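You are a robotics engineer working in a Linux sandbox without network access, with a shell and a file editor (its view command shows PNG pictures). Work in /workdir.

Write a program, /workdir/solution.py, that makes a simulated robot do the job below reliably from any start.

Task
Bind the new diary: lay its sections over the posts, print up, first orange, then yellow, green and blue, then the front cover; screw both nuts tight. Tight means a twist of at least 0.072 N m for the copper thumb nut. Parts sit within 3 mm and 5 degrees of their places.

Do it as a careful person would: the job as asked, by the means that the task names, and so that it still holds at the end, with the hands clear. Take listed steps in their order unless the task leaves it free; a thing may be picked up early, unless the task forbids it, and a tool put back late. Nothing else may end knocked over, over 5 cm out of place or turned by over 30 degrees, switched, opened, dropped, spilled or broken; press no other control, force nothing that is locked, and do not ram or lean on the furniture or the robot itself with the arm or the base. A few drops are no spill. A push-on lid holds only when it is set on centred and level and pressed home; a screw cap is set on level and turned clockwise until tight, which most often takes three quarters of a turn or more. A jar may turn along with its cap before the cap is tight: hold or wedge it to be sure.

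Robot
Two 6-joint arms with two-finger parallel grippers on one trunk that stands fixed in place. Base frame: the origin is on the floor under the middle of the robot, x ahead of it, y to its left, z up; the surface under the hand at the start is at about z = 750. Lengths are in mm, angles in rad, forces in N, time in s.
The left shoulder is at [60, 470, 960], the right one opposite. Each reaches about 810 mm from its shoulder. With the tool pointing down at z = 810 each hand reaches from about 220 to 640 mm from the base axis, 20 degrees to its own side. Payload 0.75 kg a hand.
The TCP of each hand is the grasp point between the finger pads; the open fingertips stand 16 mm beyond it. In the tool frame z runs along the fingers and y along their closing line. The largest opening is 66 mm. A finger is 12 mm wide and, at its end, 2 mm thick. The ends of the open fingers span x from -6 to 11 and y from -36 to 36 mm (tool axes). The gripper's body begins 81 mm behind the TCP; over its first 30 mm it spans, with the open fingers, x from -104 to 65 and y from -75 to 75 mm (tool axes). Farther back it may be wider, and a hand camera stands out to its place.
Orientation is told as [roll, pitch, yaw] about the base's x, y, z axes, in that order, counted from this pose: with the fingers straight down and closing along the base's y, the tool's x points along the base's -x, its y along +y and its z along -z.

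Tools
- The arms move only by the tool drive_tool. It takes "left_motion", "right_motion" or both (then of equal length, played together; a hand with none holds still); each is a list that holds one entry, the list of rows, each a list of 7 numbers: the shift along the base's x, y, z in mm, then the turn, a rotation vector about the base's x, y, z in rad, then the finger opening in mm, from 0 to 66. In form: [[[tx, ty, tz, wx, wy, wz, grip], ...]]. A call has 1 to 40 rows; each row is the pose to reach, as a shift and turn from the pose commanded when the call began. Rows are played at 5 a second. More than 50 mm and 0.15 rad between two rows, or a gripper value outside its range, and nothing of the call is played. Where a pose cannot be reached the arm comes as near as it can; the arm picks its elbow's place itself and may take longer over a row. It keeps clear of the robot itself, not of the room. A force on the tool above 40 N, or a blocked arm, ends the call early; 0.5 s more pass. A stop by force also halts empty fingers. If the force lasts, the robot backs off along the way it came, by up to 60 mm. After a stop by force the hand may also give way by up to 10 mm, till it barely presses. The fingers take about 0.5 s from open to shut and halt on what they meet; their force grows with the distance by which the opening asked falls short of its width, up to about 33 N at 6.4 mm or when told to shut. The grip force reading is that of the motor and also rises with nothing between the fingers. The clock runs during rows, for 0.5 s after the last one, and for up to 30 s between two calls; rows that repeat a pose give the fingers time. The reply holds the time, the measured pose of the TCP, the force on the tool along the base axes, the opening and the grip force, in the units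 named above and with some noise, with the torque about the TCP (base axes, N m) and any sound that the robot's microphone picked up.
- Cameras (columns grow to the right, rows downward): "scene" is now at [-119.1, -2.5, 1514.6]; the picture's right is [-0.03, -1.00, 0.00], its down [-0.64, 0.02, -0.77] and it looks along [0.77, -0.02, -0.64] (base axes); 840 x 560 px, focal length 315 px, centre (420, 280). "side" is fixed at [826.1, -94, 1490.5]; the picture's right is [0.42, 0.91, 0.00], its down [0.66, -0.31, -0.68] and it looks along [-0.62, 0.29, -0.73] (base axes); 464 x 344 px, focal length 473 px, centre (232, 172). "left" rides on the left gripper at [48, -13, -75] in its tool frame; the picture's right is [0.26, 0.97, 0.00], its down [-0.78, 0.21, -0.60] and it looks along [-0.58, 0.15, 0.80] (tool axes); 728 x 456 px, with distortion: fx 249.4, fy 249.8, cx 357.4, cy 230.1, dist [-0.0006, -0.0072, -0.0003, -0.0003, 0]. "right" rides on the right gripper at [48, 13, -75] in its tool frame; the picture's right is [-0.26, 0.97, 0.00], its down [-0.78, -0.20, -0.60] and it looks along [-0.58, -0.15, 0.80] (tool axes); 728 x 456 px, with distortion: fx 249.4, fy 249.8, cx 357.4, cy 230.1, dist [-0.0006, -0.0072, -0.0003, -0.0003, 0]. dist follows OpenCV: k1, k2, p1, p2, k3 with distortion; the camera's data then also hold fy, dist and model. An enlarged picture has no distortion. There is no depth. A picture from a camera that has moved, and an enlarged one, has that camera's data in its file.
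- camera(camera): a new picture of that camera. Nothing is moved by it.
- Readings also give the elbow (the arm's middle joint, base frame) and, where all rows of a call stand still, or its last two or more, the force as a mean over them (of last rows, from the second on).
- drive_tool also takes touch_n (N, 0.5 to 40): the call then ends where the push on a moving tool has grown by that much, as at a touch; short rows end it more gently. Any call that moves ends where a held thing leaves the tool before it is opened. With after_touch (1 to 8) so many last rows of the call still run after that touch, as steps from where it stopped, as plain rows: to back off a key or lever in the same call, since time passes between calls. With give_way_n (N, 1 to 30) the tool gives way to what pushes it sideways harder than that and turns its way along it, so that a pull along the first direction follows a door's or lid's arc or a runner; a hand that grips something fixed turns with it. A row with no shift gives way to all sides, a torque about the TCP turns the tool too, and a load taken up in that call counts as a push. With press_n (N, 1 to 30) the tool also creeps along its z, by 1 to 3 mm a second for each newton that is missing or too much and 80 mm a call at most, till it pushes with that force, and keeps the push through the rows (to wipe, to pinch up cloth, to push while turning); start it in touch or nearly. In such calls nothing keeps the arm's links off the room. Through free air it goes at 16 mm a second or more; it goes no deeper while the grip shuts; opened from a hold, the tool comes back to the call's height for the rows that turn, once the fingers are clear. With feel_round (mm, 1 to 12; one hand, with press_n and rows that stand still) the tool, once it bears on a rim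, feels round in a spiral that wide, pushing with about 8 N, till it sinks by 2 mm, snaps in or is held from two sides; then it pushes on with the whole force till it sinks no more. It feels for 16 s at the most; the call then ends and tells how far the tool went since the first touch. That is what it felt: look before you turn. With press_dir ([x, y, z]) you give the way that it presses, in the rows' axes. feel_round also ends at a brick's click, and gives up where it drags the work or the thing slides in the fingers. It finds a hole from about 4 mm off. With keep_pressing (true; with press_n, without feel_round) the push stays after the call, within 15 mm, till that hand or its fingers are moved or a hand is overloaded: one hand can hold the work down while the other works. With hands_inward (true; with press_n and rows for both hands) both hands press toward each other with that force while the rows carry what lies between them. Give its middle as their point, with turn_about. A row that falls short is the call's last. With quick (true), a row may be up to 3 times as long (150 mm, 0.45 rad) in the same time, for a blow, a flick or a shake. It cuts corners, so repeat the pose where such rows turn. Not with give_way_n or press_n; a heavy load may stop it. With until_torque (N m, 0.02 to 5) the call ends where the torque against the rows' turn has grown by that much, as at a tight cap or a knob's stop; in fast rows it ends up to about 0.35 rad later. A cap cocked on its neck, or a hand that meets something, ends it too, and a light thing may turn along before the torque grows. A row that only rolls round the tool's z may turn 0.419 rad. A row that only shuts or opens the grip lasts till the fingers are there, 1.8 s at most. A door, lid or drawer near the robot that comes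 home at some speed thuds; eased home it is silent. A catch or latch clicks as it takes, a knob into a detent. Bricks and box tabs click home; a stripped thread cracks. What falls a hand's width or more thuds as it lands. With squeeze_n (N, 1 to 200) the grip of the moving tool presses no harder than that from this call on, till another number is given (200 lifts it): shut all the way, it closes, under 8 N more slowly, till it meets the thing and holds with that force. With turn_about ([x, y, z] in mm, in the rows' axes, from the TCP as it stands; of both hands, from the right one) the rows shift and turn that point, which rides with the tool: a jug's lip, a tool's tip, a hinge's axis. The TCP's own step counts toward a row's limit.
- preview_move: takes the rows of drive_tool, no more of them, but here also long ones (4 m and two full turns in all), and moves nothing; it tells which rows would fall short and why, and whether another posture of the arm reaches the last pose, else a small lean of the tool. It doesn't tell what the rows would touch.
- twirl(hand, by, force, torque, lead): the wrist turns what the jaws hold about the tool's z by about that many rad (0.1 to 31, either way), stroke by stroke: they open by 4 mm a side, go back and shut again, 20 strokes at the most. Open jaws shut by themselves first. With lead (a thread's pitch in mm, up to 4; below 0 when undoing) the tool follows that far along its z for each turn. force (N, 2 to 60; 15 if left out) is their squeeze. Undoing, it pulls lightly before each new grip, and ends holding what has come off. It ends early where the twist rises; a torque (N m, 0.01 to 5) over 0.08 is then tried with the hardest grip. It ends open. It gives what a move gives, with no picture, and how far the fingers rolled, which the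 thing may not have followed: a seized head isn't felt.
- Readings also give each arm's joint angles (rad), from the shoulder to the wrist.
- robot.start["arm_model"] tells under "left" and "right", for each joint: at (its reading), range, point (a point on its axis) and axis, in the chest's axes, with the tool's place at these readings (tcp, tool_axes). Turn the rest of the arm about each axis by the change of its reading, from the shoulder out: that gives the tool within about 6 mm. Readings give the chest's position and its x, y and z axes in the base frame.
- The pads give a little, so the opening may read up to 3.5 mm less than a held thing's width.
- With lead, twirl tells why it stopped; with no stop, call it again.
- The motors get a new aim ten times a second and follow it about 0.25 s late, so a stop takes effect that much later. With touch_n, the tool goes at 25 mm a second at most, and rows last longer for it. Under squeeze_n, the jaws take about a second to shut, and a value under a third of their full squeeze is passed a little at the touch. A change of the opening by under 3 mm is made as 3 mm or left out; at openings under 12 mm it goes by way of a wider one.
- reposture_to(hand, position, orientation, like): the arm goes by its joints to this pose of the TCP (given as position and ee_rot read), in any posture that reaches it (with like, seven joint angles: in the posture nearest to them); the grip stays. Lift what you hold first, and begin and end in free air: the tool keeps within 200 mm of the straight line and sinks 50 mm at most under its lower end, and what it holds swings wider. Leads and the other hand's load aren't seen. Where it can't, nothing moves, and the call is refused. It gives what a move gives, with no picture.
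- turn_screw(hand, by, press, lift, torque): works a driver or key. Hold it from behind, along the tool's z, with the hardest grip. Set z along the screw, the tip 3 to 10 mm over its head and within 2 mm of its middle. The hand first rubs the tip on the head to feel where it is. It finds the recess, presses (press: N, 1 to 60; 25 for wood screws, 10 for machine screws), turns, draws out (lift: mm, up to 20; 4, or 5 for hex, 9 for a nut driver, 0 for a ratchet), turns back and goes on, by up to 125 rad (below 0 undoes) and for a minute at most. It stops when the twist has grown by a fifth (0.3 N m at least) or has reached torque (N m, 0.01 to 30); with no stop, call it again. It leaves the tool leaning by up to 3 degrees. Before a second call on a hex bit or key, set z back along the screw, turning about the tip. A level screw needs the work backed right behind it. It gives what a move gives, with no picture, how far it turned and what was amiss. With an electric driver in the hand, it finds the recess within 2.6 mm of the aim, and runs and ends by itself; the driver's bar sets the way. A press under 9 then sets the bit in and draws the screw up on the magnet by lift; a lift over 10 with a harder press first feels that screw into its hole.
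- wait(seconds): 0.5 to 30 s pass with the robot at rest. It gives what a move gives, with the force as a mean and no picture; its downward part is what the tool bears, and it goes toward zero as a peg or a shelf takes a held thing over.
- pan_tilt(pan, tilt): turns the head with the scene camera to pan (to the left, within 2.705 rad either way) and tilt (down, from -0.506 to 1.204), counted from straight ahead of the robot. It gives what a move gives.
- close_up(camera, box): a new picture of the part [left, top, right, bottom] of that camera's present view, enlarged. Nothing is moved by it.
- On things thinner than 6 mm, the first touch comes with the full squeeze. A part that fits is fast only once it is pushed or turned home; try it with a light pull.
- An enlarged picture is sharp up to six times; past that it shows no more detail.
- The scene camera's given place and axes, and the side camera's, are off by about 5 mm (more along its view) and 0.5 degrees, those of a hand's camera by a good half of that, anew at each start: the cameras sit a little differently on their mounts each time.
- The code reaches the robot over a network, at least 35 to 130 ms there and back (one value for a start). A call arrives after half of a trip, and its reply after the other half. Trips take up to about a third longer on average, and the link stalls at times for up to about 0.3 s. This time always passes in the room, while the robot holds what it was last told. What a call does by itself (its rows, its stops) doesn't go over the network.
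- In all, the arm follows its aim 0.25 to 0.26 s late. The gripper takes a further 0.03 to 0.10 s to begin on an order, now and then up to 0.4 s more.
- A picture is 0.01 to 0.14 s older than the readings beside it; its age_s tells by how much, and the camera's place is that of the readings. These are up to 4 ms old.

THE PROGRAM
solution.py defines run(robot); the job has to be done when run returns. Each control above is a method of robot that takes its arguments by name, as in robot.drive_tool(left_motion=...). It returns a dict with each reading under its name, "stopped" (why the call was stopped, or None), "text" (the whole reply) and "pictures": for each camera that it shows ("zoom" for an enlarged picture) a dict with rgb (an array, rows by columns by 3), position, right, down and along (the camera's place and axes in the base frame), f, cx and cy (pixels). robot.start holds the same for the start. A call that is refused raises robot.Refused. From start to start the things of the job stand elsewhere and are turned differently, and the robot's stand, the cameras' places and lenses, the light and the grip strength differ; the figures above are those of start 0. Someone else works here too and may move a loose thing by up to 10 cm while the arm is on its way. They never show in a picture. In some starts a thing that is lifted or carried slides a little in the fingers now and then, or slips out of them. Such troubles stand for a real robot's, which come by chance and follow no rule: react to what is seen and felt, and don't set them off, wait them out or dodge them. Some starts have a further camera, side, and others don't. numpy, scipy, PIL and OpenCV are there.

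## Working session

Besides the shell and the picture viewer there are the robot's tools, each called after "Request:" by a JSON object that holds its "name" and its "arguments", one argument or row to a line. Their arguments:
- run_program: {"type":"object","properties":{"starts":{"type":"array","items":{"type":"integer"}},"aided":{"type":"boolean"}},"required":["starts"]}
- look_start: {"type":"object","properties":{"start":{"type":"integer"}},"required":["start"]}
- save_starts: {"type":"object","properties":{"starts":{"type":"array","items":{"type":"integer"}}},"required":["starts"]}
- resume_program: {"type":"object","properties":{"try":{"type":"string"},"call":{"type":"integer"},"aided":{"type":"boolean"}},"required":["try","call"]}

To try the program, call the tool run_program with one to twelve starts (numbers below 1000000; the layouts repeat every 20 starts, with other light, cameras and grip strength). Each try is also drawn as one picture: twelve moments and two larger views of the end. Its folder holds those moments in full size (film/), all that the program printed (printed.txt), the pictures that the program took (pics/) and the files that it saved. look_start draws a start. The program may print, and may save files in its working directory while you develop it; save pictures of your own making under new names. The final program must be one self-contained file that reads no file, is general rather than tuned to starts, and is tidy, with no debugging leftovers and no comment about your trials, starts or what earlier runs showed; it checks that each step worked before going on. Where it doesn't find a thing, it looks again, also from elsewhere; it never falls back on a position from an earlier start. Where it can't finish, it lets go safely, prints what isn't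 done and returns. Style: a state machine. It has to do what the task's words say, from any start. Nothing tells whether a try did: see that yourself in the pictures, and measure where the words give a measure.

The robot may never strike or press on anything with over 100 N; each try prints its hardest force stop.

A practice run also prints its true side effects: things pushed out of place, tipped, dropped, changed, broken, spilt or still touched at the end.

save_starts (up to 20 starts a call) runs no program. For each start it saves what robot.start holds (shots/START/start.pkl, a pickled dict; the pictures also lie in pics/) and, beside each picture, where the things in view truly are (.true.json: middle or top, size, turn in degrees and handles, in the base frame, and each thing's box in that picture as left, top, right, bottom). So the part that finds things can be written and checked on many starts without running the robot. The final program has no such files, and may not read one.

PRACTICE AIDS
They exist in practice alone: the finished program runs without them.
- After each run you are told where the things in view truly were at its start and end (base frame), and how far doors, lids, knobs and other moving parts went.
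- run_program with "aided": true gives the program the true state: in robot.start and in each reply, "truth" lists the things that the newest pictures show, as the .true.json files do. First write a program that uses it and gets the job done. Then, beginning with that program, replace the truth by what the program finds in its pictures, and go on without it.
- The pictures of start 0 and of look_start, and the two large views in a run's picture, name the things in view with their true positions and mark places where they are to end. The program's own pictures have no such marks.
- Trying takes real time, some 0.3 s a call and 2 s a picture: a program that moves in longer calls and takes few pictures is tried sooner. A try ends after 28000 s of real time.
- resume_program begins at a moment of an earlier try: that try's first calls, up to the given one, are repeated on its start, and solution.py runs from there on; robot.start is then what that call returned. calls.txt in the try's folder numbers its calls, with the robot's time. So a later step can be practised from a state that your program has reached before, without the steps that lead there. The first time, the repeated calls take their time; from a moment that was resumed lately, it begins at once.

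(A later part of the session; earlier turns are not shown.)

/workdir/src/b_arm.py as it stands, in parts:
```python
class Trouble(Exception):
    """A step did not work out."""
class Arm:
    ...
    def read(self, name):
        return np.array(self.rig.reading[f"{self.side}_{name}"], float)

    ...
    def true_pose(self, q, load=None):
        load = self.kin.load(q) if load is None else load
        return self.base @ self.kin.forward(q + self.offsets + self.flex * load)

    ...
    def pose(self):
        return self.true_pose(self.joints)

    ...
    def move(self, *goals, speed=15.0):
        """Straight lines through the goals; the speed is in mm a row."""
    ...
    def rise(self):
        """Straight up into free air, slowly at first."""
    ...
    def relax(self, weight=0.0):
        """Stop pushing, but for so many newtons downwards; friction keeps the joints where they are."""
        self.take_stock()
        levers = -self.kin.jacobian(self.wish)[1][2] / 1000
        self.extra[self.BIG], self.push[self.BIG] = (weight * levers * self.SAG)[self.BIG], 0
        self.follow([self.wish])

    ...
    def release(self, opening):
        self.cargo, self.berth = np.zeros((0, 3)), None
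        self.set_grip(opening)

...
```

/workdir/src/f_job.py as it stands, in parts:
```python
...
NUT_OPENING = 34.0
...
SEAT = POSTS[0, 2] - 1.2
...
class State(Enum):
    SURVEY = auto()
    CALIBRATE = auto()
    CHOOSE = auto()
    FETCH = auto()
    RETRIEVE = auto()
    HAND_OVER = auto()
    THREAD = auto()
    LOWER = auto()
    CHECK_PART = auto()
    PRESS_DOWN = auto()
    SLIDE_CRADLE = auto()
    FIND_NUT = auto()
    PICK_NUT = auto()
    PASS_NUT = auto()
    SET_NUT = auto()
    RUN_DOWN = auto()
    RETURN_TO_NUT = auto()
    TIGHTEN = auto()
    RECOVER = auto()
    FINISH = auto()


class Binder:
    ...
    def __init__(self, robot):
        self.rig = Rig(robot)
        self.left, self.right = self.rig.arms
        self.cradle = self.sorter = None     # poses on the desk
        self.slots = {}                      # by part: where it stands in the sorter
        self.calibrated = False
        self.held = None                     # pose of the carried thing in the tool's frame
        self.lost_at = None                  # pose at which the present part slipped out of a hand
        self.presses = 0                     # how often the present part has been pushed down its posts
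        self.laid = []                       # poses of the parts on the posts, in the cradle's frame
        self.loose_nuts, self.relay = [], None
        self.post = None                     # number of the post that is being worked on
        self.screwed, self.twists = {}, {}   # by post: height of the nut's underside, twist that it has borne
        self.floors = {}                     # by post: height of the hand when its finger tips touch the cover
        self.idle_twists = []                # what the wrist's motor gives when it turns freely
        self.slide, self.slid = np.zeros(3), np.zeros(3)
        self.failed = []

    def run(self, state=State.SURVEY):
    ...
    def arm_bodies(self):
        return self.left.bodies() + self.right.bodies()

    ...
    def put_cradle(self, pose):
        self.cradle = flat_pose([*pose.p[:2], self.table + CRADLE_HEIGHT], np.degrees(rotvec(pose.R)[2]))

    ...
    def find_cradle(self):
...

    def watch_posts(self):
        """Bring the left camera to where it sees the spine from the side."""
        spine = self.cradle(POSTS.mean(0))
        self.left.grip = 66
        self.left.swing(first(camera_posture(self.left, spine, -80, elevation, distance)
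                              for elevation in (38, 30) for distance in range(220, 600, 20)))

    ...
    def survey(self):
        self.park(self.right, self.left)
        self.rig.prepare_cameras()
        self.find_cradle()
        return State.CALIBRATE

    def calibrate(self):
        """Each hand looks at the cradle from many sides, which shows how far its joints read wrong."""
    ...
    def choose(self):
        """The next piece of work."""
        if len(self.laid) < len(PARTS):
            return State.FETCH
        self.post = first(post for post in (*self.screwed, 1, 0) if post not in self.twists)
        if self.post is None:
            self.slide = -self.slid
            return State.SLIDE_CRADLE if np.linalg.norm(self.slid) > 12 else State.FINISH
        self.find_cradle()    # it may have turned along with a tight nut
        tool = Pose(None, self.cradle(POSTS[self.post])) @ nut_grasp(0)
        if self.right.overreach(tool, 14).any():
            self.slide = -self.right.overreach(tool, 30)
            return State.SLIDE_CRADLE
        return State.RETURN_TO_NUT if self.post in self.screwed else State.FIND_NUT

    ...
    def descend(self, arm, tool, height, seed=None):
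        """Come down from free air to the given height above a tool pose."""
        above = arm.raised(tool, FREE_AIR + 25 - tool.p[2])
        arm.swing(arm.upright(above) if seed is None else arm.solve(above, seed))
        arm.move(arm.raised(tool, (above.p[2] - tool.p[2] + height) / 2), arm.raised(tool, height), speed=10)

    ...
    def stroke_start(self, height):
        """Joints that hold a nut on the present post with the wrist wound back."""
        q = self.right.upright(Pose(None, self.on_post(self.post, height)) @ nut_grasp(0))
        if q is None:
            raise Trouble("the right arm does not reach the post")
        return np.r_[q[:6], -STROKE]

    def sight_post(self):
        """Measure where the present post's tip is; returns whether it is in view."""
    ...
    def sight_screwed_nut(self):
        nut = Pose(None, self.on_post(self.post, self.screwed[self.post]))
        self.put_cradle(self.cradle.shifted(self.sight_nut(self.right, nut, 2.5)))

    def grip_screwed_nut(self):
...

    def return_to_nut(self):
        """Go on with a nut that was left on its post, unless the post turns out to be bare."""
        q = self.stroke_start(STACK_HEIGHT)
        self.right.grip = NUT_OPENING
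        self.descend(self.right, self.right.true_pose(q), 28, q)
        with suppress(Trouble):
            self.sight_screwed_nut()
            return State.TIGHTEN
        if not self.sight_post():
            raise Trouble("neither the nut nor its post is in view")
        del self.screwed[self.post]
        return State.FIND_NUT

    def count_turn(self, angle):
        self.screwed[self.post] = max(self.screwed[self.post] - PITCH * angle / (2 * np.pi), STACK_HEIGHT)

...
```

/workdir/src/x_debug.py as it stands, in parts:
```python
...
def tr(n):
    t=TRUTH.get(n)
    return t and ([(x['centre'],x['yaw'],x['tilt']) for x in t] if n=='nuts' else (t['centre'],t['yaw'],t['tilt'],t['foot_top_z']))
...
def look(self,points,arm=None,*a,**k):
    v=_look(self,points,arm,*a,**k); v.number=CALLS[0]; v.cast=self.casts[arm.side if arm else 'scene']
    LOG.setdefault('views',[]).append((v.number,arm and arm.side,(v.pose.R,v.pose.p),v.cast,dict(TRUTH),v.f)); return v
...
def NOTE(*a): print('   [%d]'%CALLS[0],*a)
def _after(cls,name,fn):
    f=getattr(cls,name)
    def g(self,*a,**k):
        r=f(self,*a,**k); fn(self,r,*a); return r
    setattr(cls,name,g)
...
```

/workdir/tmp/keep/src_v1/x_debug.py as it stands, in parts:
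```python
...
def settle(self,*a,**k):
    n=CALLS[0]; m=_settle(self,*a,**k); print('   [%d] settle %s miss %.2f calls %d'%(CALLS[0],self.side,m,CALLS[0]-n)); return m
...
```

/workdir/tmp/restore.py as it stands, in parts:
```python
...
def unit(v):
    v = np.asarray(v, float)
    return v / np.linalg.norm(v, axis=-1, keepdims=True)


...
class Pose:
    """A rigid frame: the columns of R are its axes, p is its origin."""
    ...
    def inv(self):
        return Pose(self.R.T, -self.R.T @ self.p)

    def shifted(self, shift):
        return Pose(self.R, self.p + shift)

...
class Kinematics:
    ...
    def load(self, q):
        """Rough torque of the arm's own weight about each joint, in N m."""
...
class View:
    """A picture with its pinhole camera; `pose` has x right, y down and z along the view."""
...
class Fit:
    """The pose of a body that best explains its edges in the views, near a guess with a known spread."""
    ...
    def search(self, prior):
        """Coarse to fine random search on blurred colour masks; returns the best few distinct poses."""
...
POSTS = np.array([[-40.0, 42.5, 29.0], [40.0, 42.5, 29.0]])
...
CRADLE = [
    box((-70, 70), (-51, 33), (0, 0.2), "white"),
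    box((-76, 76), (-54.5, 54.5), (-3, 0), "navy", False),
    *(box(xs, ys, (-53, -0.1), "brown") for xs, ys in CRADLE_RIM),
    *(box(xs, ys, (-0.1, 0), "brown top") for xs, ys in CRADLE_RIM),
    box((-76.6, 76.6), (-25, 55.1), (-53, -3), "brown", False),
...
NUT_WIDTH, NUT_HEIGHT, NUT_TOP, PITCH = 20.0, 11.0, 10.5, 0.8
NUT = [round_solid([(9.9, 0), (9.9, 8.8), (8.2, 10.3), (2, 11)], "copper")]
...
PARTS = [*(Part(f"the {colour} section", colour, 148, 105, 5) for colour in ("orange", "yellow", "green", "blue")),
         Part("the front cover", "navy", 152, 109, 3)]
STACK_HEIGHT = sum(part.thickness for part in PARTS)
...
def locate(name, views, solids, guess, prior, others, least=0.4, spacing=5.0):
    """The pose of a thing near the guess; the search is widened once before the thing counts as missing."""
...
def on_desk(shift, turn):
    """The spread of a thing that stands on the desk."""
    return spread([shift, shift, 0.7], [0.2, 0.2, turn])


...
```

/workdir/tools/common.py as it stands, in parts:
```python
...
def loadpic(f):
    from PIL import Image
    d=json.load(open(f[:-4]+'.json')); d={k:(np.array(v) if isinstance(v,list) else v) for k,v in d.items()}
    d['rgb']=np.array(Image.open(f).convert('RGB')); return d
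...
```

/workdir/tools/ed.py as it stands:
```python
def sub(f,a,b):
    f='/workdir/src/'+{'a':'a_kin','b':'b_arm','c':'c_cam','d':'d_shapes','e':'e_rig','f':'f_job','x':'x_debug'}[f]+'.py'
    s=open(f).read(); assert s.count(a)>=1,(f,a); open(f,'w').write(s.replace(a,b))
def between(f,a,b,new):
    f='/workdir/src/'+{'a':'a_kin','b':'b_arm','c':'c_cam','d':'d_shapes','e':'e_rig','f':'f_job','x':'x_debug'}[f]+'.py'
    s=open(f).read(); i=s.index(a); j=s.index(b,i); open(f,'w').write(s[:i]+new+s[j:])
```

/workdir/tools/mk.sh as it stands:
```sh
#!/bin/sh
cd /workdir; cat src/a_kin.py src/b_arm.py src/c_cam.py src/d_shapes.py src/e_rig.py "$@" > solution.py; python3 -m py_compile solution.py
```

```bash
cd /workdir; for d in runs/091_*; do echo "$d: $(grep -E '^[A-Z_]+: |^The diary|^Not done|CRASH' $d/printed.txt | cut -c1-110 | tr '\n' '|')"; done; f=runs/091_start1052/printed.txt; n=$(grep -n "== .* set_nut" $f | head -1 | cut -d: -f1); tail -n +$n $f | grep -v '^ *$' | grep -v "fit.*find_cradle\|fit.*sight_nut" | cut -c1-170 | head -150
```

```text
runs/091_start1045: PICK_NUT: the left arm was stopped: stopped in row 8 (left hand): the held thing left the tool; the commanded |The diary is bound; the nuts bear 0.16 and 0.14 N m.|
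runs/091_start1046: PICK_NUT: the nut is not where it was expected|The diary is bound; the nuts bear 0.20 and 0.12 N m.|
runs/091_start1047: The diary is bound; the nuts bear 0.12 and 0.15 N m.|
runs/091_start1048: The diary is bound; the nuts bear 0.18 and 0.17 N m.|
runs/091_start1049: The diary is bound; the nuts bear 0.18 and 0.16 N m.|
runs/091_start1050: PICK_NUT: the nut is not where it was expected|The diary is bound; the nuts bear 0.14 and 0.14 N m.|
runs/091_start1051: FETCH: the left arm was stopped: stopped in row 9 (left hand): the held thing left the tool; the commanded pos|FETCH: the left arm was stopped: stopped in row 9 (left hand): the held thing left the tool; the commanded pos|PRESS_DOWN: the blue section hangs on the posts|PRESS_DOWN: the blue section hangs on the posts|The diary is bound; the nuts bear 0.13 and 0.13 N m.|
runs/091_start1052: SET_NUT: the nut has slid in the fingers|RETURN_TO_NUT: neither the nut nor its post is in view|RETURN_TO_NUT: neither the nut nor its post is in view|RETURN_TO_NUT: neither the nut nor its post is in view|RETURN_TO_NUT: neither the nut nor its post is in view|RETURN_TO_NUT: neither the nut nor its post is in view|SET_NUT: the right arm was stopped: stopped in row 4 (right hand): the held thing left the tool; the commanded|SET_NUT: the post is not where it was expected|SET_NUT: the nut has slid in the fingers|PICK_NUT: the left arm was stopped: stopped in row 14 (left hand): the force on the tool passed its limit at 4|SET_NUT: the post is not where it was expected|SET_NUT: the post is not where it was expected|SET_NUT: the post is not where it was expected|Not done: the far nut is not on its post.|
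runs/091_start1053: The diary is bound; the nuts bear 0.14 and 0.14 N m.|
runs/091_start1054: The diary is bound; the nuts bear 0.19 and 0.12 N m.|
runs/091_start1059: The diary is bound; the nuts bear 0.14 and 0.13 N m.|
runs/091_start1074: The diary is bound; the nuts bear 0.12 and 0.12 N m.|
== [358] set_nut t=757
   fit215 sight_held_nut [361] q0.59 n28 d [-0.7 -0.5 -0.3] [ 0. -0.  0.]
   [361] held [-0.9  0.3 18.3] 19.2
   fit216 sight_post [362] q0.82 n15 d [-0.  -0.1 -0. ] [0. 0. 0.]
   fit217 sight_post [362] q0.82 n15 d [-0.  -0.1 -0. ] [0. 0. 0.]
   [364] settle right [-0.74  0.22 -0.36] calls 1 Fz 1.9
   [386] sink right [1.24 1.31 5.57] calls 22 Fz 7.9
   [390] settle right [0.87 0.02 0.33] calls 1 Fz -4.3
   [392] settle right [-0.08  0.62  0.44] calls 2 Fz -2.2
   [393] drift 3.5 hand -3.4  
   [393] caught False
   fit218 sight_held_nut [396] q0.53 n23 d [-0.7 -0.4  0.6] [ 0. -0. -0.]
   [396] held [-1.7  0.7 17.7] 18.9
   fit219 sight_post [397] q0.68 n12 d [-0.3  0.5 -0. ] [0. 0. 0.]
   fit220 sight_post [397] q0.67 n12 d [-0.3  0.5 -0. ] [0. 0. 0.]
   [398] settle right [ 0.88 -0.68  0.81] calls 0 Fz 2.8
   [417] sink right [0.66 0.36 3.81] calls 19 Fz 7.1
   [427] settle right [-0.09  0.03 -0.41] calls 7 Fz -5.4
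   [432] settle right [-1.06 -0.4   0.13] calls 5 Fz -3.2
   [433] drift 0.25 hand -5.7  
   [434] go_back [ 0.1 -3.   0.8] gap 18.6
   [439] sink right [0.93 0.74 4.24] calls 5 Fz 13.7
   [439] caught True
== [439] run_down t=865
   [440] stroke True q6 2.35 0.09 gap 18.6 [397.3 -52.4 845.4]
   [450] sink right [0.52 0.55 7.07] calls 8 Fz 7.7
   [454] settle right [-0.46 -0.24 -1.26] calls 3 Fz 0.3
   [457] nut at [396.  -54.3 830. ] 
   [458] settle right [-0.2   0.86  0.19] calls 1 Fz -0.1
   [459] grasp right 18.6 29.5
   [461] stroke True q6 2.35 0.17 gap 18.6 [397.  -54.4 847.1]
   [463] settle right [ 1.32 -0.12 -0.46] calls 0 Fz -0.5
   [466] nut at [395.7 -54.5 829.4] 
   [468] settle right [ 0.27 -0.12  0.2 ] calls 2 Fz -2.2
   [469] grasp right 18.6 28.8
   [471] stroke True q6 2.35 0.13 gap 18.6 [396.3 -55.6 847.4]
   [473] settle right [ 0.19 -1.12  0.  ] calls 0 Fz -1.8
   [476] nut at [395.2 -55.5 828.8] 
   [477] settle right [ 0.31  0.41 -0.93] calls 1 Fz -0.9
   [478] grasp right 18.6 28.9
   [480] stroke True q6 2.36 0.12 gap 18.6 [396.8 -56.3 846.1]
   [483] settle right [ 0.56 -1.79 -1.  ] calls 1 Fz -2.8
   [486] nut at [395.6 -55.8 828.2] 
   [486] settle right [ 0.54 -0.57 -0.21] calls 0 Fz 0.1
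   [487] grasp right 18.6 29.2
   [489] stroke True q6 2.35 0.08 gap 18.6 [396.8 -56.1 846.8]
   [491] settle right [ 0.93 -0.25 -0.79] calls 0 Fz -0.8
   [494] nut at [395.6 -56.5 827.6] 
   [495] settle right [ 0.11 -0.37  0.58] calls 1 Fz -1.6
   [496] grasp right 18.6 29.2
   [498] stroke True q6 2.35 0.12 gap 18.6 [396.8 -58.5 847.5]
   [500] settle right [ 0.33 -2.59  0.19] calls 0 Fz -0.9
   [503] nut at [395.6 -58.1 827. ] 
   [504] settle right [ 0.74  0.1  -0.31] calls 1 Fz 1.0
   [505] grasp right 18.6 29.0
   [507] stroke True q6 2.35 0.14 gap 18.6 [396.7 -58.6 846.1]
   [509] settle right [ 0.76 -0.49 -1.4 ] calls 0 Fz -1.5
   [512] nut at [395.4 -58.8 826.4] 
   [513] settle right [ 0.49 -0.12  0.28] calls 1 Fz -1.9
   [514] grasp right 18.6 28.5
   [516] stroke True q6 2.35 0.2 gap 18.6 [397.  -59.5 847.1]
   [518] settle right [ 1.2 -0.5 -0.5] calls 0 Fz -1.3
   [521] nut at [395.9 -59.4 825.8] 
   [523] settle right [-0.14 -0.7  -0.4 ] calls 2 Fz -2.3
   [524] grasp right 18.6 29.0
   [526] drive_tool: ['stopped in row 3 (right hand): the torque grew by the amount asked; the commanded pose is now the measured one'] stopped in row 3 (right hand): the
   [526] stroke False q6 -2.18 -0.26 gap 18.6 [395.2 -59.1 847.7]
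   [528] settle right [-0.66  0.02 -0.11] calls 0 Fz 0.3
== [530] tighten t=1078
   [534] twist_after 0.25 0.08 q6 -2.11 gap 33.8
   [535] nut at [396.  -59.9 825.8] 
   [535] settle right [-0.76 -0.13 -0.01] calls 0 Fz 0.4
   [536] grasp right 18.6 28.9
   [541] twist_after 0.16 0.29 q6 -1.96 gap 18.9
== [544] choose t=1095
   [547] cradle [ 355.7 -100.3  802.7] -2.6 
== [547] find_nut t=1104
   fit237 find_nut [548] q0.96 n15 d [1.5 0.3 0. ] [-0.  0.  0.]
== [548] pick_nut t=1104
   [548] plan right [378.2  12.2 765.7] [ 0.  0. -1.] None nuts [[378.0, 12.0, 750.0]]
   [551] nut at [377.6  10.8 749.7] 
   [563] sink right [-0.28  0.03 10.04] calls 11 Fz 8.9
   [565] grasp right 18.6 29.6
   fit239 sight_held_nut [568] q0.74 n30 d [ 0.  -0.8 -0.3] [0. 0. 0.]
   [568] held [-3.1  0.1 18.8] 18.6
== [568] set_nut t=1141
   fit240 sight_held_nut [572] q0.56 n24 d [-0.2 -0.4 -2.9] [ 0. -0.  0.]
SET_NUT: the nut has slid in the fingers
== [572] recover t=1157
== [574] pass_nut t=1160
   [590] sink right [0.65 0.2  6.13] calls 13 Fz 6.3
   [592] settle right [-0.99 -0.33 -0.34] calls 1 Fz -4.7
   fit241 tumbled_nut [599] q0.67 n49 d [ 0.1 -0.4  0. ] [ 0. -0.  0.]
   fit242 tumbled_nut [599] q0.44 n28 d [-0.2  0.2 -0. ] [-0.   0.   1.9]
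   fit243 tumbled_nut [599] q0.43 n25 d [-0.6  1.2 -0. ] [ 0.   0.  -9.3]
   fit244 tumbled_nut [599] q0.41 n24 d [ 0.6  1.  -0. ] [-0.  -0.   8.4]
   fit245 tumbled_nut [599] q0.43 n27 d [ 0.9 -0.2  0. ] [-0. -0. 13.]
   fit246 tumbled_nut [599] q0.42 n27 d [-0.1 -0.2  0. ] [0.  0.  0.6]
   fit247 tumbled_nut [599] q0.41 n26 d [-0.2 -0.7  0. ] [ 0.   0.  -5.8]
   fit248 tumbled_nut [599] q0.44 n27 d [-1.3  0.3 -0. ] [-0.  -0.   0.4]
   fit251 tumbled_nut [599] q0.45 n29 d [-1.  -1.8  0. ] [0.  0.  8.4]
   fit252 tumbled_nut [599] q0.50 n32 d [ 0.6 -1.3  0. ] [ 0.  -0.  -1.8]
   fit253 tumbled_nut [599] q0.50 n32 d [ 1.3 -0.6  0. ] [ 0.   0.  -3.6]
   [599] inspect (array([380.,  10., 750.]), array([-0., -0.,  1.])) 
== [599] pick_nut t=1217
   [599] plan right [379.7   9.8 765.7] [ 0.  0. -1.] None nuts [[380.0, 10.0, 750.0]]
   [603] nut at [377.2   8.8 749.7] 
   [610] sink right [-0.33  0.21 10.21] calls 6 Fz 5.9
   [612] grasp right 18.9 29.1
   fit255 sight_held_nut [615] q0.70 n31 d [-0.  -0.4 -0.2] [ 0. -0.  0.]
   [615] held [-0.6  0.  18.6] 18.9
== [615] set_nut t=1251
   fit256 sight_held_nut [619] q0.62 n28 d [ 0.  -0.1 -1. ] [0. 0. 0.]
   [619] held [-0.2  0.1 19.4] 18.9
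   fit257 sight_post [620] q0.77 n14 d [-0.3 -0.9 -0. ] [-0.  0. -0.]
   fit258 sight_post [620] q0.77 n14 d [-0.3 -0.9 -0. ] [ 0.  0. -0.]
   [626] settle right [-0.18 -0.65 -1.07] calls 5 Fz 2.4
   [637] sink right [-0.33 -0.38  4.47] calls 11 Fz 7.3
   [643] settle right [0.56 0.05 0.61] calls 3 Fz -4.8
   [649] settle right [-0.93  0.58  0.44] calls 6 Fz 3.4
   [650] drift 1.0 hand -4.1  
   [651] go_back [-0.9 -3.3  1.9] gap 18.9
   [660] sink right [0.29 0.74 2.85] calls 9 Fz 10.8
   [660] caught True
== [660] run_down t=1321
   [661] stroke True q6 2.35 0.17 gap 18.6 [317.1 -61.8 846.4]
   [671] sink right [0.46 1.29 6.52] calls 8 Fz 10.1
   [673] settle right [-0.15  0.11 -0.39] calls 1 Fz -1.5
   [676] nut at [315.7 -60.7 830. ] 
   [678] settle right [ 0.1   0.77 -0.32] calls 2 Fz -0.7
   [679] grasp right 18.6 28.9
   [681] stroke True q6 2.36 0.11 gap 18.6 [316.7 -62.6 846.1]
   [683] settle right [ 1.16 -1.75 -0.89] calls 0 Fz -1.3
   [686] nut at [315.3 -62.4 829.4] 
   [687] settle right [ 0.2  -0.03  0.46] calls 1 Fz -2.5
   [688] grasp right 18.6 28.9
   [690] stroke True q6 2.35 0.14 gap 18.6 [317.  -65.  847.1]
   [693] settle right [-1.26 -0.73 -0.34] calls 1 Fz 0.8
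   [696] nut at [315.6 -65.  828.8] 
   [698] settle right [-0.37  0.49  0.34] calls 2 Fz -2.5
   [699] grasp right 18.6 29.5
   [701] stroke True q6 2.35 0.15 gap 18.6 [317.1 -67.1 846.5]
   [703] settle right [ 1.84 -1.67 -0.59] calls 0 Fz -1.2
   [706] nut at [315.6 -66.6 828.2] 
   [706] settle right [ 0.52  0.43 -0.06] calls 0 Fz 0.0
   [707] grasp right 18.6 29.2
   [709] stroke True q6 2.35 0.07 gap 18.6 [316.7 -66.3 846.1]
   [711] settle right [ 0.85 -0.02 -0.71] calls 0 Fz -1.0
   [714] nut at [315.2 -67.5 827.6] 
   [714] settle right [ 0.46 -0.02 -0.22] calls 0 Fz -0.6
```

```bash
cd /workdir; f=runs/091_start1052/printed.txt; n=$(grep -n "\[714\] settle" $f | head -1 | cut -d: -f1); tail -n +$n $f | grep -v '^ *$' | grep -v "fit.*find_cradle\|fit.*tumbled" | cut -c1-150 | head -64; W=420 H=280 COLS=3 python3 tools/pics.py 091_start1052 $(grep -o "sight_nut \[7[0-9][0-9]\]" $f | grep -o "[0-9]*" | tail -6) >/dev/null 2>&1; cat tools/pics.py | head -20
```

```text
   [714] settle right [ 0.46 -0.02 -0.22] calls 0 Fz -0.6
   [715] grasp right 18.6 29.2
   [717] stroke True q6 2.35 0.1 gap 18.6 [316.4 -67.5 846. ]
   [719] settle right [ 1.34  0.33 -1.08] calls 0 Fz -0.4
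   fit264 sight_nut [722] q0.52 n22 d [ 0.  -0.6  0. ] [-0.  0.  0.]
   [722] nut at [315.2 -68.1 827. ] 
   [723] settle right [0.12 0.76 0.56] calls 1 Fz -2.7
   [724] grasp right 18.6 28.9
   [726] stroke True q6 2.36 0.09 gap 18.6 [316.7 -68.7 847. ]
   [728] settle right [ 1.43 -0.82  0.  ] calls 0 Fz -1.3
   fit265 sight_nut [731] q0.49 n21 d [-0.2 -1.2  0. ] [0. 0. 0.]
   [731] nut at [315.  -69.3 826.4] 
   [733] settle right [0.41 0.65 0.35] calls 2 Fz -1.5
   [734] grasp right 18.6 29.3
   [736] stroke True q6 2.35 0.16 gap 18.6 [316.4 -70.7 847.1]
   [738] settle right [ 1.84 -1.11  0.02] calls 0 Fz -0.8
   fit266 sight_nut [741] q0.48 n20 d [-0.1 -1.8  0. ] [0. 0. 0.]
   [741] nut at [314.9 -71.1 825.8] 
   [741] settle right [0.33 0.53 0.84] calls 0 Fz -1.7
   [742] grasp right 18.6 29.0
   [744] drive_tool: ['stopped in row 3 (right hand): the torque grew by the amount asked; the commanded pose is now the measured one'] stopped in row
   [744] stroke False q6 -2.15 -0.32 gap 18.6 [315.4 -70.1 848.1]
   [746] settle right [-0.21  1.93  0.7 ] calls 0 Fz 0.4
== [748] tighten t=1532
   [752] twist_after 0.25 0.122 q6 -2.11 gap 33.8
   fit267 sight_nut [753] q0.36 n16 d [ 0.6 -0.1 -0. ] [0. 0. 0.]
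   [753] nut at [315.5 -71.2 825.7] 
   [757] settle right [-0.38 -0.19  0.33] calls 4 Fz -4.5
   [758] grasp right 18.6 28.6
   [763] twist_after 0.16 0.258 q6 -1.96 gap 18.6
== [766] choose t=1554
   [769] cradle [ 355.5 -101.9  802.7] -2.1 
== [769] return_to_nut t=1564
   fit273 sight_nut [773] q0.21 n10 d [-2.6 -8.   0. ] [ 0. -0. -0.]
   fit274 sight_post [774] q0.33 n6 d [-2.4 -5.4  0. ] [-0.  0. -0.]
   fit275 sight_post [774] q0.36 n6 d [-10.5 -10.7   0. ] [-0.  0.  0.]
RETURN_TO_NUT: neither the nut nor its post is in view
== [774] recover t=1579
   [780] cradle [ 355.5 -101.8  802.7] -2.0 
== [780] choose t=1594
   [781] cradle [ 355.5 -101.8  802.7] -2.0 
== [781] return_to_nut t=1594
   fit286 sight_nut [785] q0.18 n8 d [-0.2 -7.3  0. ] [ 0. -0.  0.]
   fit287 sight_post [786] q0.34 n6 d [-2.4 -5.6  0. ] [-0.  0.  0.]
   fit288 sight_post [786] q0.42 n7 d [-10.5 -11.    0. ] [-0.  0.  0.]
RETURN_TO_NUT: neither the nut nor its post is in view
== [786] recover t=1612
   [792] cradle [ 355.5 -101.8  802.7] -2.0 
== [792] choose t=1628
   [793] cradle [ 355.5 -101.8  802.7] -2.1 
== [793] return_to_nut t=1628
   fit299 sight_nut [797] q0.17 n8 d [ 1.4 -7.1 -0. ] [0. 0. 0.]
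   fit300 sight_post [798] q0.30 n5 d [-2.5 -5.5  0. ] [-0.  0.  0.]
   fit301 sight_post [798] q0.37 n6 d [-10.4 -10.8   0. ] [-0.  0.  0.]
RETURN_TO_NUT: neither the nut nor its post is in view
== [798] recover t=1646
   [804] cradle [ 355.5 -101.9  802.7] -2.1 
== [804] choose t=1662
   [805] cradle [ 355.5 -101.8  802.7] -2.0 
== [805] return_to_nut t=1662
   fit312 sight_nut [809] q0.20 n9 d [-2. -7.  0.] [ 0. -0. -0.]
   fit313 sight_post [810] q0.23 n4 d [-0.2 -0.5  0. ] [-0.  0.  0.]
   fit314 sight_post [810] q0.45 n8 d [-10.5 -10.9   0. ] [-0.  0. -0.]
RETURN_TO_NUT: neither the nut nor its post is in view
"""pics.py RUN call... : sheet of the zoom pictures taken by those calls (no arguments: list the close_up calls)"""
import sys,glob,os,cv2,numpy as np
run=sorted(glob.glob(f'/workdir/runs/*{sys.argv[1]}'))[-1]
calls=[int(l.split()[0]) for l in open(run+'/calls.txt') if l.strip().endswith('close_up')]
fs=sorted(glob.glob(run+'/pics/*_zoom.png'),key=lambda f:int(os.path.basename(f).split('_')[0]))
M=dict(zip(calls[::-1],fs[::-1]))
if __name__=='__main__':
    if len(sys.argv)<3: print(len(calls),len(fs),calls); sys.exit()
    W,H,C=[int(os.environ.get(k,d)) for k,d in(('W',480),('H',320),('COLS',4))]; ims=[]
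    for n in map(int,sys.argv[2:]):
        im=cv2.resize(cv2.imread(M[n]),(W,H),interpolation=cv2.INTER_AREA); cv2.putText(im,str(n),(5,20),0,0.7,(255,0,255),2); ims.append(im)
    ims+=[0*ims[0]]*(-len(ims)%C)
    cv2.imwrite('/workdir/tmp/m.png',np.vstack([np.hstack(ims[i:i+C]) for i in range(0,len(ims),C)]))
```

View /workdir/tmp/m.png

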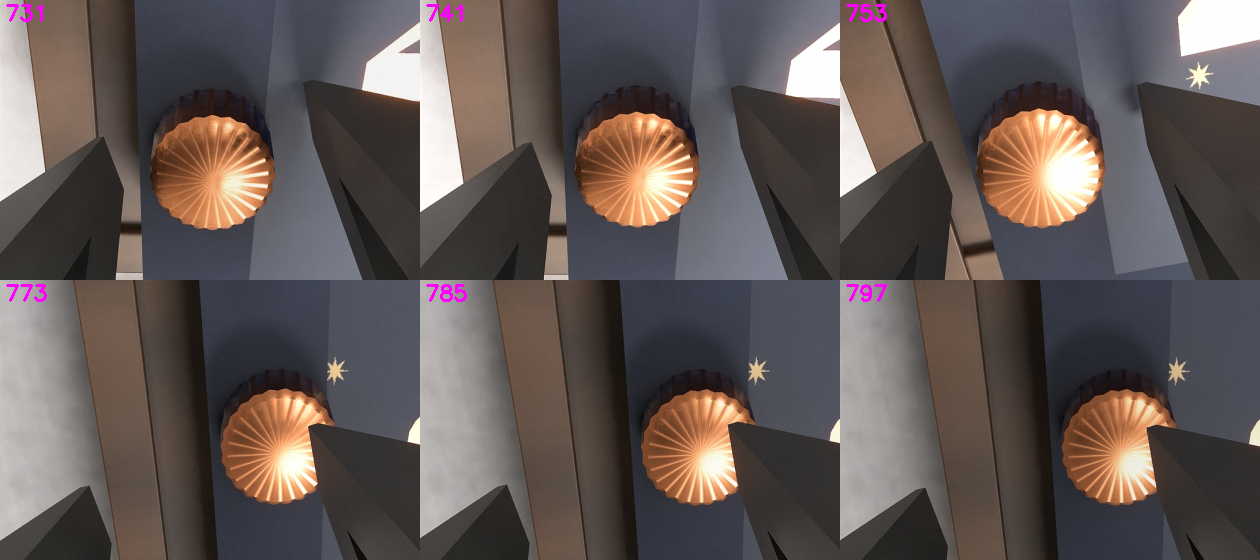

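```bash
cd /workdir; cat > tmp/w2.py <<'E'
import glob,re,numpy as np
np.set_printoptions(precision=1,suppress=True,linewidth=170)
for pat in ('runs/06[0-9]_*','runs/091_*'):
    print(pat); S=[]
    for f in sorted(glob.glob(pat+'/printed.txt')):
        st=None; runs=[]
        for l in open(f):
            if l.startswith('=='):
                st=l.split()[2]
                if st=='run_down': runs.append([])
            m=re.search(r'nut at \[(.*?)\]',l)
            if m and st=='run_down': runs[-1].append(np.array(m.group(1).split(),float)[:2])
        o=[]
        for r in runs:
            if len(r)>4:
                d=r[-1]-r[0]; u=r[0]-[60,-470]; dist=np.linalg.norm(u); u/=dist; o.append((round(dist),round(d@u,1),round(d@[-u[1],u[0]],1))); S.append(o[-1])
        if o and '091' in f: print(f[5:18],[tuple(map(float,x)) for x in o])
    S=np.array(S)
    if len(S): print(len(S),'radial',np.percentile(S[:,1],[0,10,50,90,100]),'tangent',np.percentile(S[:,2],[0,10,50,90,100]))
E
python3 tmp/w2.py; cat > tmp/w3.py <<'E'
import sys,glob,pickle,os,json
sys.path.insert(0,'/workdir/tools')
src=''.join(open(f'/workdir/src/{n}.py').read() for n in ('a_kin','b_arm','c_cam','d_shapes','e_rig','f_job')); exec(src)
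from common import loadpic
np.set_printoptions(precision=1,suppress=True,linewidth=170)
for run in sorted(glob.glob('/workdir/runs/091_*')):
    L=pickle.load(open(run+'/log.pkl','rb'))
    calls=[int(l.split()[0]) for l in open(run+'/calls.txt') if l.strip().endswith('close_up')]
    fs=sorted(glob.glob(run+'/pics/*_zoom.png'),key=lambda f:int(os.path.basename(f).split('_')[0])); M=dict(zip(calls[::-1],fs[::-1]))
    V={v[0]:v for v in L['views']}; out=[]
    for n,(name,st,_) in sorted(L['snaps'].items()):
        j=st[0]
        if name in('find_nut','return_to_nut') and j['screwed'] and len(out)<3:
            k=max(c for c in V if c<=n and V[c][1] is None); v=V[k]; pic=loadpic(M[k])
            view=View(pic,v[3],v[5]/pic['f']); view.pose=Pose(*v[2])
            cradle=Pose(*j['cradle'][1:]); laid=Pose(*j['laid'][-1][1:]); place=cradle@laid
            nuts=[(NUT,Pose(None,cradle([*POSTS[p,:2],h]))) for p,h in j['screwed'].items()]
            fit=Fit([view],PARTS[-1].solids,place,on_desk(3,2),[(CRADLE,cradle)])
            try: seen=locate('c',[view],PARTS[-1].solids,place,on_desk(3,2),[(CRADLE,cradle)],0.5)
            except Trouble: seen=place
            out.append('q%.2f %s'%(fit.quality,(cradle.inv()((seen@laid.inv())(POSTS))-POSTS)[:,:2].ravel()))
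    print(run[-4:],*out,sep=' | ')
E
timeout 500 python3 tmp/w3.py
```

```text
runs/06[0-9]_*
24 radial [-14.5 -10.7  -2.   -0.6   1.1] tangent [-6.6 -3.5  0.1  0.8  0.9]
runs/091_*
091_start1045 [(560.0, -1.8, 0.1), (506.0, -0.8, 1.0)]
091_start1046 [(552.0, 0.9, 0.5), (499.0, -3.2, 0.4)]
091_start1047 [(494.0, -5.0, -2.2), (440.0, -7.6, 0.7)]
091_start1048 [(577.0, -6.9, -1.0), (531.0, -1.1, 1.2)]
091_start1049 [(533.0, -6.4, -2.6), (473.0, 0.1, 0.7)]
091_start1050 [(496.0, -1.1, 0.1), (444.0, -3.5, 0.5)]
091_start1051 [(463.0, -3.6, -1.1), (418.0, -1.4, 0.4)]
091_start1052 [(535.0, -4.0, -3.1), (483.0, -9.2, -4.8)]
091_start1053 [(459.0, -3.4, -0.3), (402.0, 0.1, 0.6)]
091_start1054 [(577.0, -13.3, -5.5), (524.0, -0.8, 1.0)]
091_start1059 [(495.0, -11.2, -2.5), (434.0, -3.8, 0.6)]
091_start1074 [(576.0, -0.9, -1.4), (532.0, -3.6, 0.2)]
24 radial [-13.3  -8.7  -3.5  -0.2   0.9] tangent [-5.5 -3.   0.2  0.9  1.2]
1045 | q0.69 [-1.6  0.7 -1.6 -0.1] | q0.71 [-1.8  0.8 -1.8  0.1] | q0.69 [-1.1  1.5 -1.1  0.3]
1046 | q0.81 [-1.7 -0.1 -1.7 -0.3] | q0.73 [-1.4 -0.1 -1.4 -0.4]
1047 | q0.70 [-2.4 -0.1 -2.4 -0.2] | q0.72 [-3.2  1.4 -3.2  1.3]
1048 | q0.73 [-2.3  1.2 -2.3  0.1] | q0.70 [-2.2  1.  -2.2 -0.2]
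1049 | q0.66 [-1.6  0.4 -1.6  0.9] | q0.77 [0.1 0.7 0.1 1.3]
1050 | q0.85 [-1.3  0.7 -1.3  0.6] | q0.88 [-1.4  1.2 -1.4  1.2]
1051 | q0.76 [-0.8  0.  -0.8 -0. ] | q0.81 [-1.2 -0.  -1.2 -0.1]
1052 | q0.81 [-0.7  0.8 -0.7  0.1] | q0.78 [  0.4 -12.5   0.4 -12.4] | q0.80 [  0.4 -12.5   0.4 -12.5]
1053 | q0.82 [-0.4  1.2 -0.4  0.9] | q0.74 [-1.5  1.7 -1.5  1.2]
1054 | q0.75 [-1.   0.5 -1.   0.4] | q0.70 [-2.6  1.1 -2.6  1.1]
1059 | q0.77 [-0.4 -0.3 -0.4 -0.1] | q0.71 [-1.8  0.4 -1.8  0.7]
1074 | q0.90 [-0.1  0.3 -0.1  0.1] | q0.87 [0.2 0.6 0.2 0.2]
```

```bash
cd /workdir; PYTHONPATH=tools python3 - <<'E'
from ed import *
sub('f','''    TIGHTEN = auto()
''','''    TIGHTEN = auto()
    RESEAT_BOOK = auto()
''')
sub('f','''        self.slide, self.slid = np.zeros(3), np.zeros(3)
''','''        self.slide, self.slid = np.zeros(3), np.zeros(3)
        self.way_home, self.reseats = None, 0    # the move that would put a strayed book back into the cradle
''')
sub('f','''    def watch_posts(self):
''','''    def find_book(self):
        """Find the cradle with all parts laid; if the book has crept out of it, go by the front cover instead."""
        self.find_cradle()
        home, cover, place = self.cradle, PARTS[-1], self.cradle @ self.laid[-1]
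        view, around = self.rig.look(place(cover.corners), None, 30), [(CRADLE, home), *self.arm_bodies()]
        with suppress(Trouble):
            place = locate(cover.name, [view], cover.solids, place, on_desk(3, 2), around, 0.5)
        book, self.way_home = place @ self.laid[-1].inv(), None
        if np.abs(book(POSTS) - home(POSTS))[:, :2].max() > 5:
            self.put_cradle(book)
            self.way_home = home @ self.cradle.inv()

    def watch_posts(self):
''')
sub('f','''        self.find_cradle()    # it may have turned along with a tight nut
''','''        self.find_book()    # it may have turned along with a tight nut
        if self.way_home and self.twists and self.reseats < 2:
            return State.RESEAT_BOOK
''')
between('f','''    def return_to_nut(self):
''','''    def count_turn(self, angle):
''','''    def hover_over_post(self):
        q = self.stroke_start(STACK_HEIGHT)
        self.right.grip = NUT_OPENING
        self.descend(self.right, self.right.true_pose(q), 28, q)

    def return_to_nut(self):
        """Go on with a nut that was left on its post, unless it was barely on and the post turns out to be bare."""
        self.hover_over_post()
        with suppress(Trouble):
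            self.sight_screwed_nut()
            return State.TIGHTEN
        if self.screwed[self.post] < SEAT - 2 * PITCH or not self.sight_post():
            raise Trouble("the nut is not seen on its post")
        del self.screwed[self.post]
        return State.FIND_NUT

    def reseat_book(self):
        """Push the book back into the cradle by a tight nut, which is tried again afterwards."""
        right = self.right
        print("RESEAT_BOOK: the book has crept out of the cradle")
        self.post, self.reseats = self.twists.popitem()[0], self.reseats + 1
        self.hover_over_post()
        self.grip_screwed_nut()
        right.relax()
        tool = self.way_home @ right.pose
        tool = tool.shifted(2 * unit(tool.p - right.pose.p))
        right.move(tool, speed=1.5)
        right.settle(tool.p, tolerance=1.5, weights=(1, 1, 0.3))
        right.relax()
        right.release(NUT_OPENING)
        right.rise()
        return State.CHOOSE

''')
sub('f','''        self.find_cradle()
        if carrier is right:
            return State.THREAD if laying else State.SET_NUT
''','''        if not laying:
            self.find_book()
            return State.SET_NUT if carrier else State.CHOOSE
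        self.find_cradle()
        if carrier:
            return State.THREAD
''')
E
cat >> src/x_debug.py <<'E'
_after(Binder,'find_book',lambda j,r,*a:NOTE('book',j.way_home and (j.way_home(j.cradle(POSTS))-j.cradle(POSTS)).round(1).tolist(),tr('back') or '',tr('binding') or ''))
E
sed -n '/def recover/,/def finish/p' src/f_job.py; python3 tools/snap.py 091_start1052 766; cat > tmp/exp_b.py <<'E'
MOST_SETBACKS=3
E
tools/mk.sh src/f_job.py src/x_debug.py tmp/snap.py tmp/exp_b.py; awk 'length>120' src/[a-f]_*.py
```

```text
    def recover(self):
        """Get the hands into free air and go on from what they hold."""
        left, right = self.left, self.right
        laying, lost_before = len(self.laid) < len(PARTS), self.lost_at is not None
        carrier = first(arm for arm in self.rig.arms if arm.berth is not None and arm.laden)
        for arm in (right, left):
            if arm is not carrier:
                self.lost_at = arm.pose @ self.held if len(arm.cargo) else self.lost_at
                self.withdraw(arm)
                self.park(arm)
        if not self.calibrated:
            return State.SURVEY
        if carrier is left:
            left.rise()
            return State.HAND_OVER if laying else State.PASS_NUT
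        if carrier is right and not laying:
            if not self.relay and (not right.holds or self.failed.count(State.SET_NUT) % 2 == 0):
                self.relay = right.true_pose(right.berth)
            if self.relay:
                right.rise()
                return State.PASS_NUT
        if not laying:
            self.find_book()
            return State.SET_NUT if carrier else State.CHOOSE
        self.find_cradle()
        if carrier:
            return State.THREAD
        looked_twice = self.failed[-2:] == [State.CHECK_PART] * 2
        if self.failed[-1] in (State.THREAD, State.LOWER, State.CHECK_PART, State.PRESS_DOWN) and not looked_twice:
            self.watch_posts()
            return State.CHECK_PART
        return State.RETRIEVE if lost_before and self.failed[-1] is State.FETCH else State.CHOOSE

    def finish(self):
/workdir/runs/091_start1052 766 choose
```

Request:
{"name": "resume_program", "arguments": {
  "try": "091_start1052",
  "call": 766,
  "aided": true
}}

```text
start 1052: the program ran to its end; ended at 1832 s after 152 calls; force stops 0; side effects: none; picture: runs/092_start1052/film.png
truly, at the start (base frame, mm): orange diary section middle [374.0, 134.0, 810.0], turned -98.0 degrees; yellow diary section middle [391.0, 247.0, 810.0], turned -98.0 degrees; green diary section middle [369.0, 97.0, 810.0], turned -98.0 degrees; blue diary section middle [385.0, 209.0, 810.0], turned -98.0 degrees; front cover middle [380.0, 172.0, 812.0], turned 82.0 degrees; copper thumb nut middle [248.0, 35.0, 755.0], turned 158.0 degrees; copper thumb nut middle [377.0, 11.0, 755.0], turned -179.0 degrees; back cover middle [355.0, -97.0, 816.0], turned -90.0 degrees; binding cradle middle [355.0, -96.0, 776.0], turned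 -90.0 degrees; letter sorter middle [380.0, 172.0, 770.0], turned -98.0 degrees; swatch card middle [532.0, -25.0, 750.0], turned -79.0 degrees; january card middle [524.0, -155.0, 750.0], turned -98.0 degrees; red travel brush middle [327.0, 448.0, 811.0], turned -90.0 degrees; ink pad lid middle [534.0, 200.0, 765.0], turned to -0.0 degrees (shut 0.0, open 175.0); blue travel brush middle [383.0, 448.0, 811.0], turned -90.0 degrees; rubber stamp middle [560.0, 90.0, 781.0], turned -59.0 degrees
truly, at the end (base frame, mm): orange diary section middle [354.0, -95.0, 805.0], turned -95.0 degrees; yellow diary section middle [354.0, -95.0, 810.0], turned -95.0 degrees; green diary section middle [354.0, -95.0, 815.0], turned -95.0 degrees; blue diary section middle [354.0, -95.0, 820.0], turned -95.0 degrees; front cover middle [353.0, -96.0, 824.0], turned -95.0 degrees; copper thumb nut middle [397.0, -58.0, 831.0], turned 176.0 degrees; copper thumb nut middle [318.0, -51.0, 831.0], turned 98.0 degrees; red travel brush middle [327.0, 448.0, 811.0], turned -90.0 degrees; blue travel brush middle [383.0, 448.0, 811.0], turned -90.0 degrees; brush holder middle [355.0, 448.0, 753.0], turned -90.0 degrees; mixing dish middle [335.0, 553.0, 748.0], turned -90.0 degrees; water pot lid middle [470.0, 438.0, 745.0], turned -90.0 degrees; steel water pot middle [470.0, 513.0, 757.0], turned -90.0 degrees; pencil middle [505.0, -370.0, 754.0], turned -87.0 degrees; letter sorter middle [380.0, 172.0, 770.0], turned -98.0 degrees; water pot lid middle [545.0, 438.0, 745.0], turned -90.0 degrees
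truly, parts that move: ink pad lid turns from 0 (shut) to 175 (open) degrees: -0 at the start, -0 to -0 on the way, -0 at the end; paint tin lid turns from 0 (shut) to 115 (open) degrees: -0 at the start, -0 to -0 on the way, -0 at the end
```

```bash
cd /workdir; tail -n 40 runs/092_start1052/printed.txt | cut -c1-220; ls tmp/keep; cat tools/mk.sh; wc -l src/*.py
```

```text
   [844] cradle [353.4 -95.8 802.7] -5.2 ([354.0, -97.0, 816.0], -95.0, 0, [800.0, 832.0])
   fit27 find_book [845] q0.90 n235 d [-0.1  1.2  0.2] [ 0.1  0.  -0.4]
   [845] book None ([354.0, -97.0, 816.0], -95.0, 0, [800.0, 832.0]) ([353.0, -96.0, 776.0], -95.0, 0, [750.0, 803.0])
== [845] return_to_nut t=1710
   fit28 sight_nut [849] q0.49 n23 d [-0.3  0.  -0. ] [ 0.  0. -0.]
   [849] nut at [396.8 -57.1 825.7] [([397.0, -58.0, 831.0], 179.0, 0), ([318.0, -51.0, 831.0], 99.0, 0)]
== [849] tighten t=1725
   [853] twist_after 0.25 0.09 q6 -2.11 gap 33.8
   fit29 sight_nut [854] q0.54 n25 d [-0.2  0.2 -0. ] [ 0.  0. -0.]
   [854] nut at [396.6 -56.9 825.7] [([397.0, -58.0, 831.0], 179.0, 0), ([318.0, -51.0, 831.0], 99.0, 0)]
   [866] settle right [0.85 1.12 2.13] calls 11 Fz 2.0
   [867] grasp right 18.9 28.5
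   [872] twist_after 0.16 0.15 q6 -1.95 gap 18.6
   [876] twist_after 0.08 0.233 q6 -1.87 gap 18.6
   [880] twist_after 0.08 0.297 q6 -1.80 gap 18.6
== [883] choose t=1767
   fit30 find_cradle [885] q0.85 n110 d [ 0.5 -0.1 -0.1] [0.  0.  0.1]
   fit31 find_cradle [885] q0.86 n94 d [ 8.4 -0.7 -0. ] [ 0.   0.  -0.1]
   fit32 find_cradle [885] q0.64 n72 d [23.3 -5.7  0. ] [0.  0.  4.9]
   fit33 find_cradle [885] q0.29 n26 d [-0.5 -0.  -0. ] [-0.  -0.   0.5]
   fit34 find_cradle [885] q0.21 n28 d [2.  0.4 0. ] [-0.   0.  -0.3]
   [885] cradle [353.4 -95.7 802.7] -5.1 ([354.0, -97.0, 816.0], -95.0, 0, [800.0, 832.0])
   fit35 find_book [886] q0.91 n236 d [-0.4  0.9  0.1] [ 0.1  0.  -0.7]
   [886] book None ([354.0, -97.0, 816.0], -95.0, 0, [800.0, 832.0]) ([354.0, -96.0, 776.0], -95.0, 0, [750.0, 803.0])
== [886] return_to_nut t=1775
   fit36 sight_nut [890] q0.55 n26 d [-0.3 -0.1  0. ] [-0.  0. -0.]
   [890] nut at [317.1 -49.8 825.7] [([397.0, -58.0, 831.0], 176.0, 0), ([318.0, -51.0, 831.0], 99.0, 0)]
== [890] tighten t=1791
   [894] twist_after 0.25 0.06 q6 -2.11 gap 33.5
   fit37 sight_nut [895] q0.47 n21 d [-0.3  0.4  0. ] [-0.  0. -0.]
   [895] nut at [316.9 -49.5 825.7] [([397.0, -58.0, 831.0], 176.0, 0), ([318.0, -51.0, 831.0], 99.0, 0)]
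   [904] settle right [ 0.21 -0.04  1.37] calls 8 Fz 0.5
   [905] grasp right 18.9 29.0
   [910] twist_after 0.16 0.19 q6 -1.94 gap 18.6
   [914] twist_after 0.08 0.292 q6 -1.88 gap 18.6
== [917] choose t=1824
== [917] finish t=1824
The diary is bound; the nuts bear 0.18 and 0.17 N m.
   memory 186 cpu 23 real 2163
                                                                                                                                                                                                                            
15751_zoom.json
15751_zoom.png
15754_zoom.json
15754_zoom.png
final_v12.py
final_v13.py
final_v14.py
final_v15.py
src_v1
src_v10
src_v11
src_v12
src_v13
src_v14
src_v15
src_v16
src_v2
src_v3
src_v4
src_v5
src_v6
src_v7
src_v8
src_v9
#!/bin/sh
cd /workdir; cat src/a_kin.py src/b_arm.py src/c_cam.py src/d_shapes.py src/e_rig.py "$@" > solution.py; python3 -m py_compile solution.py
   137 src/a_kin.py
   290 src/b_arm.py
   272 src/c_cam.py
    89 src/d_shapes.py
   303 src/e_rig.py
   925 src/f_job.py
   132 src/x_debug.py
    15 src/x_util.py
  2163 total
```

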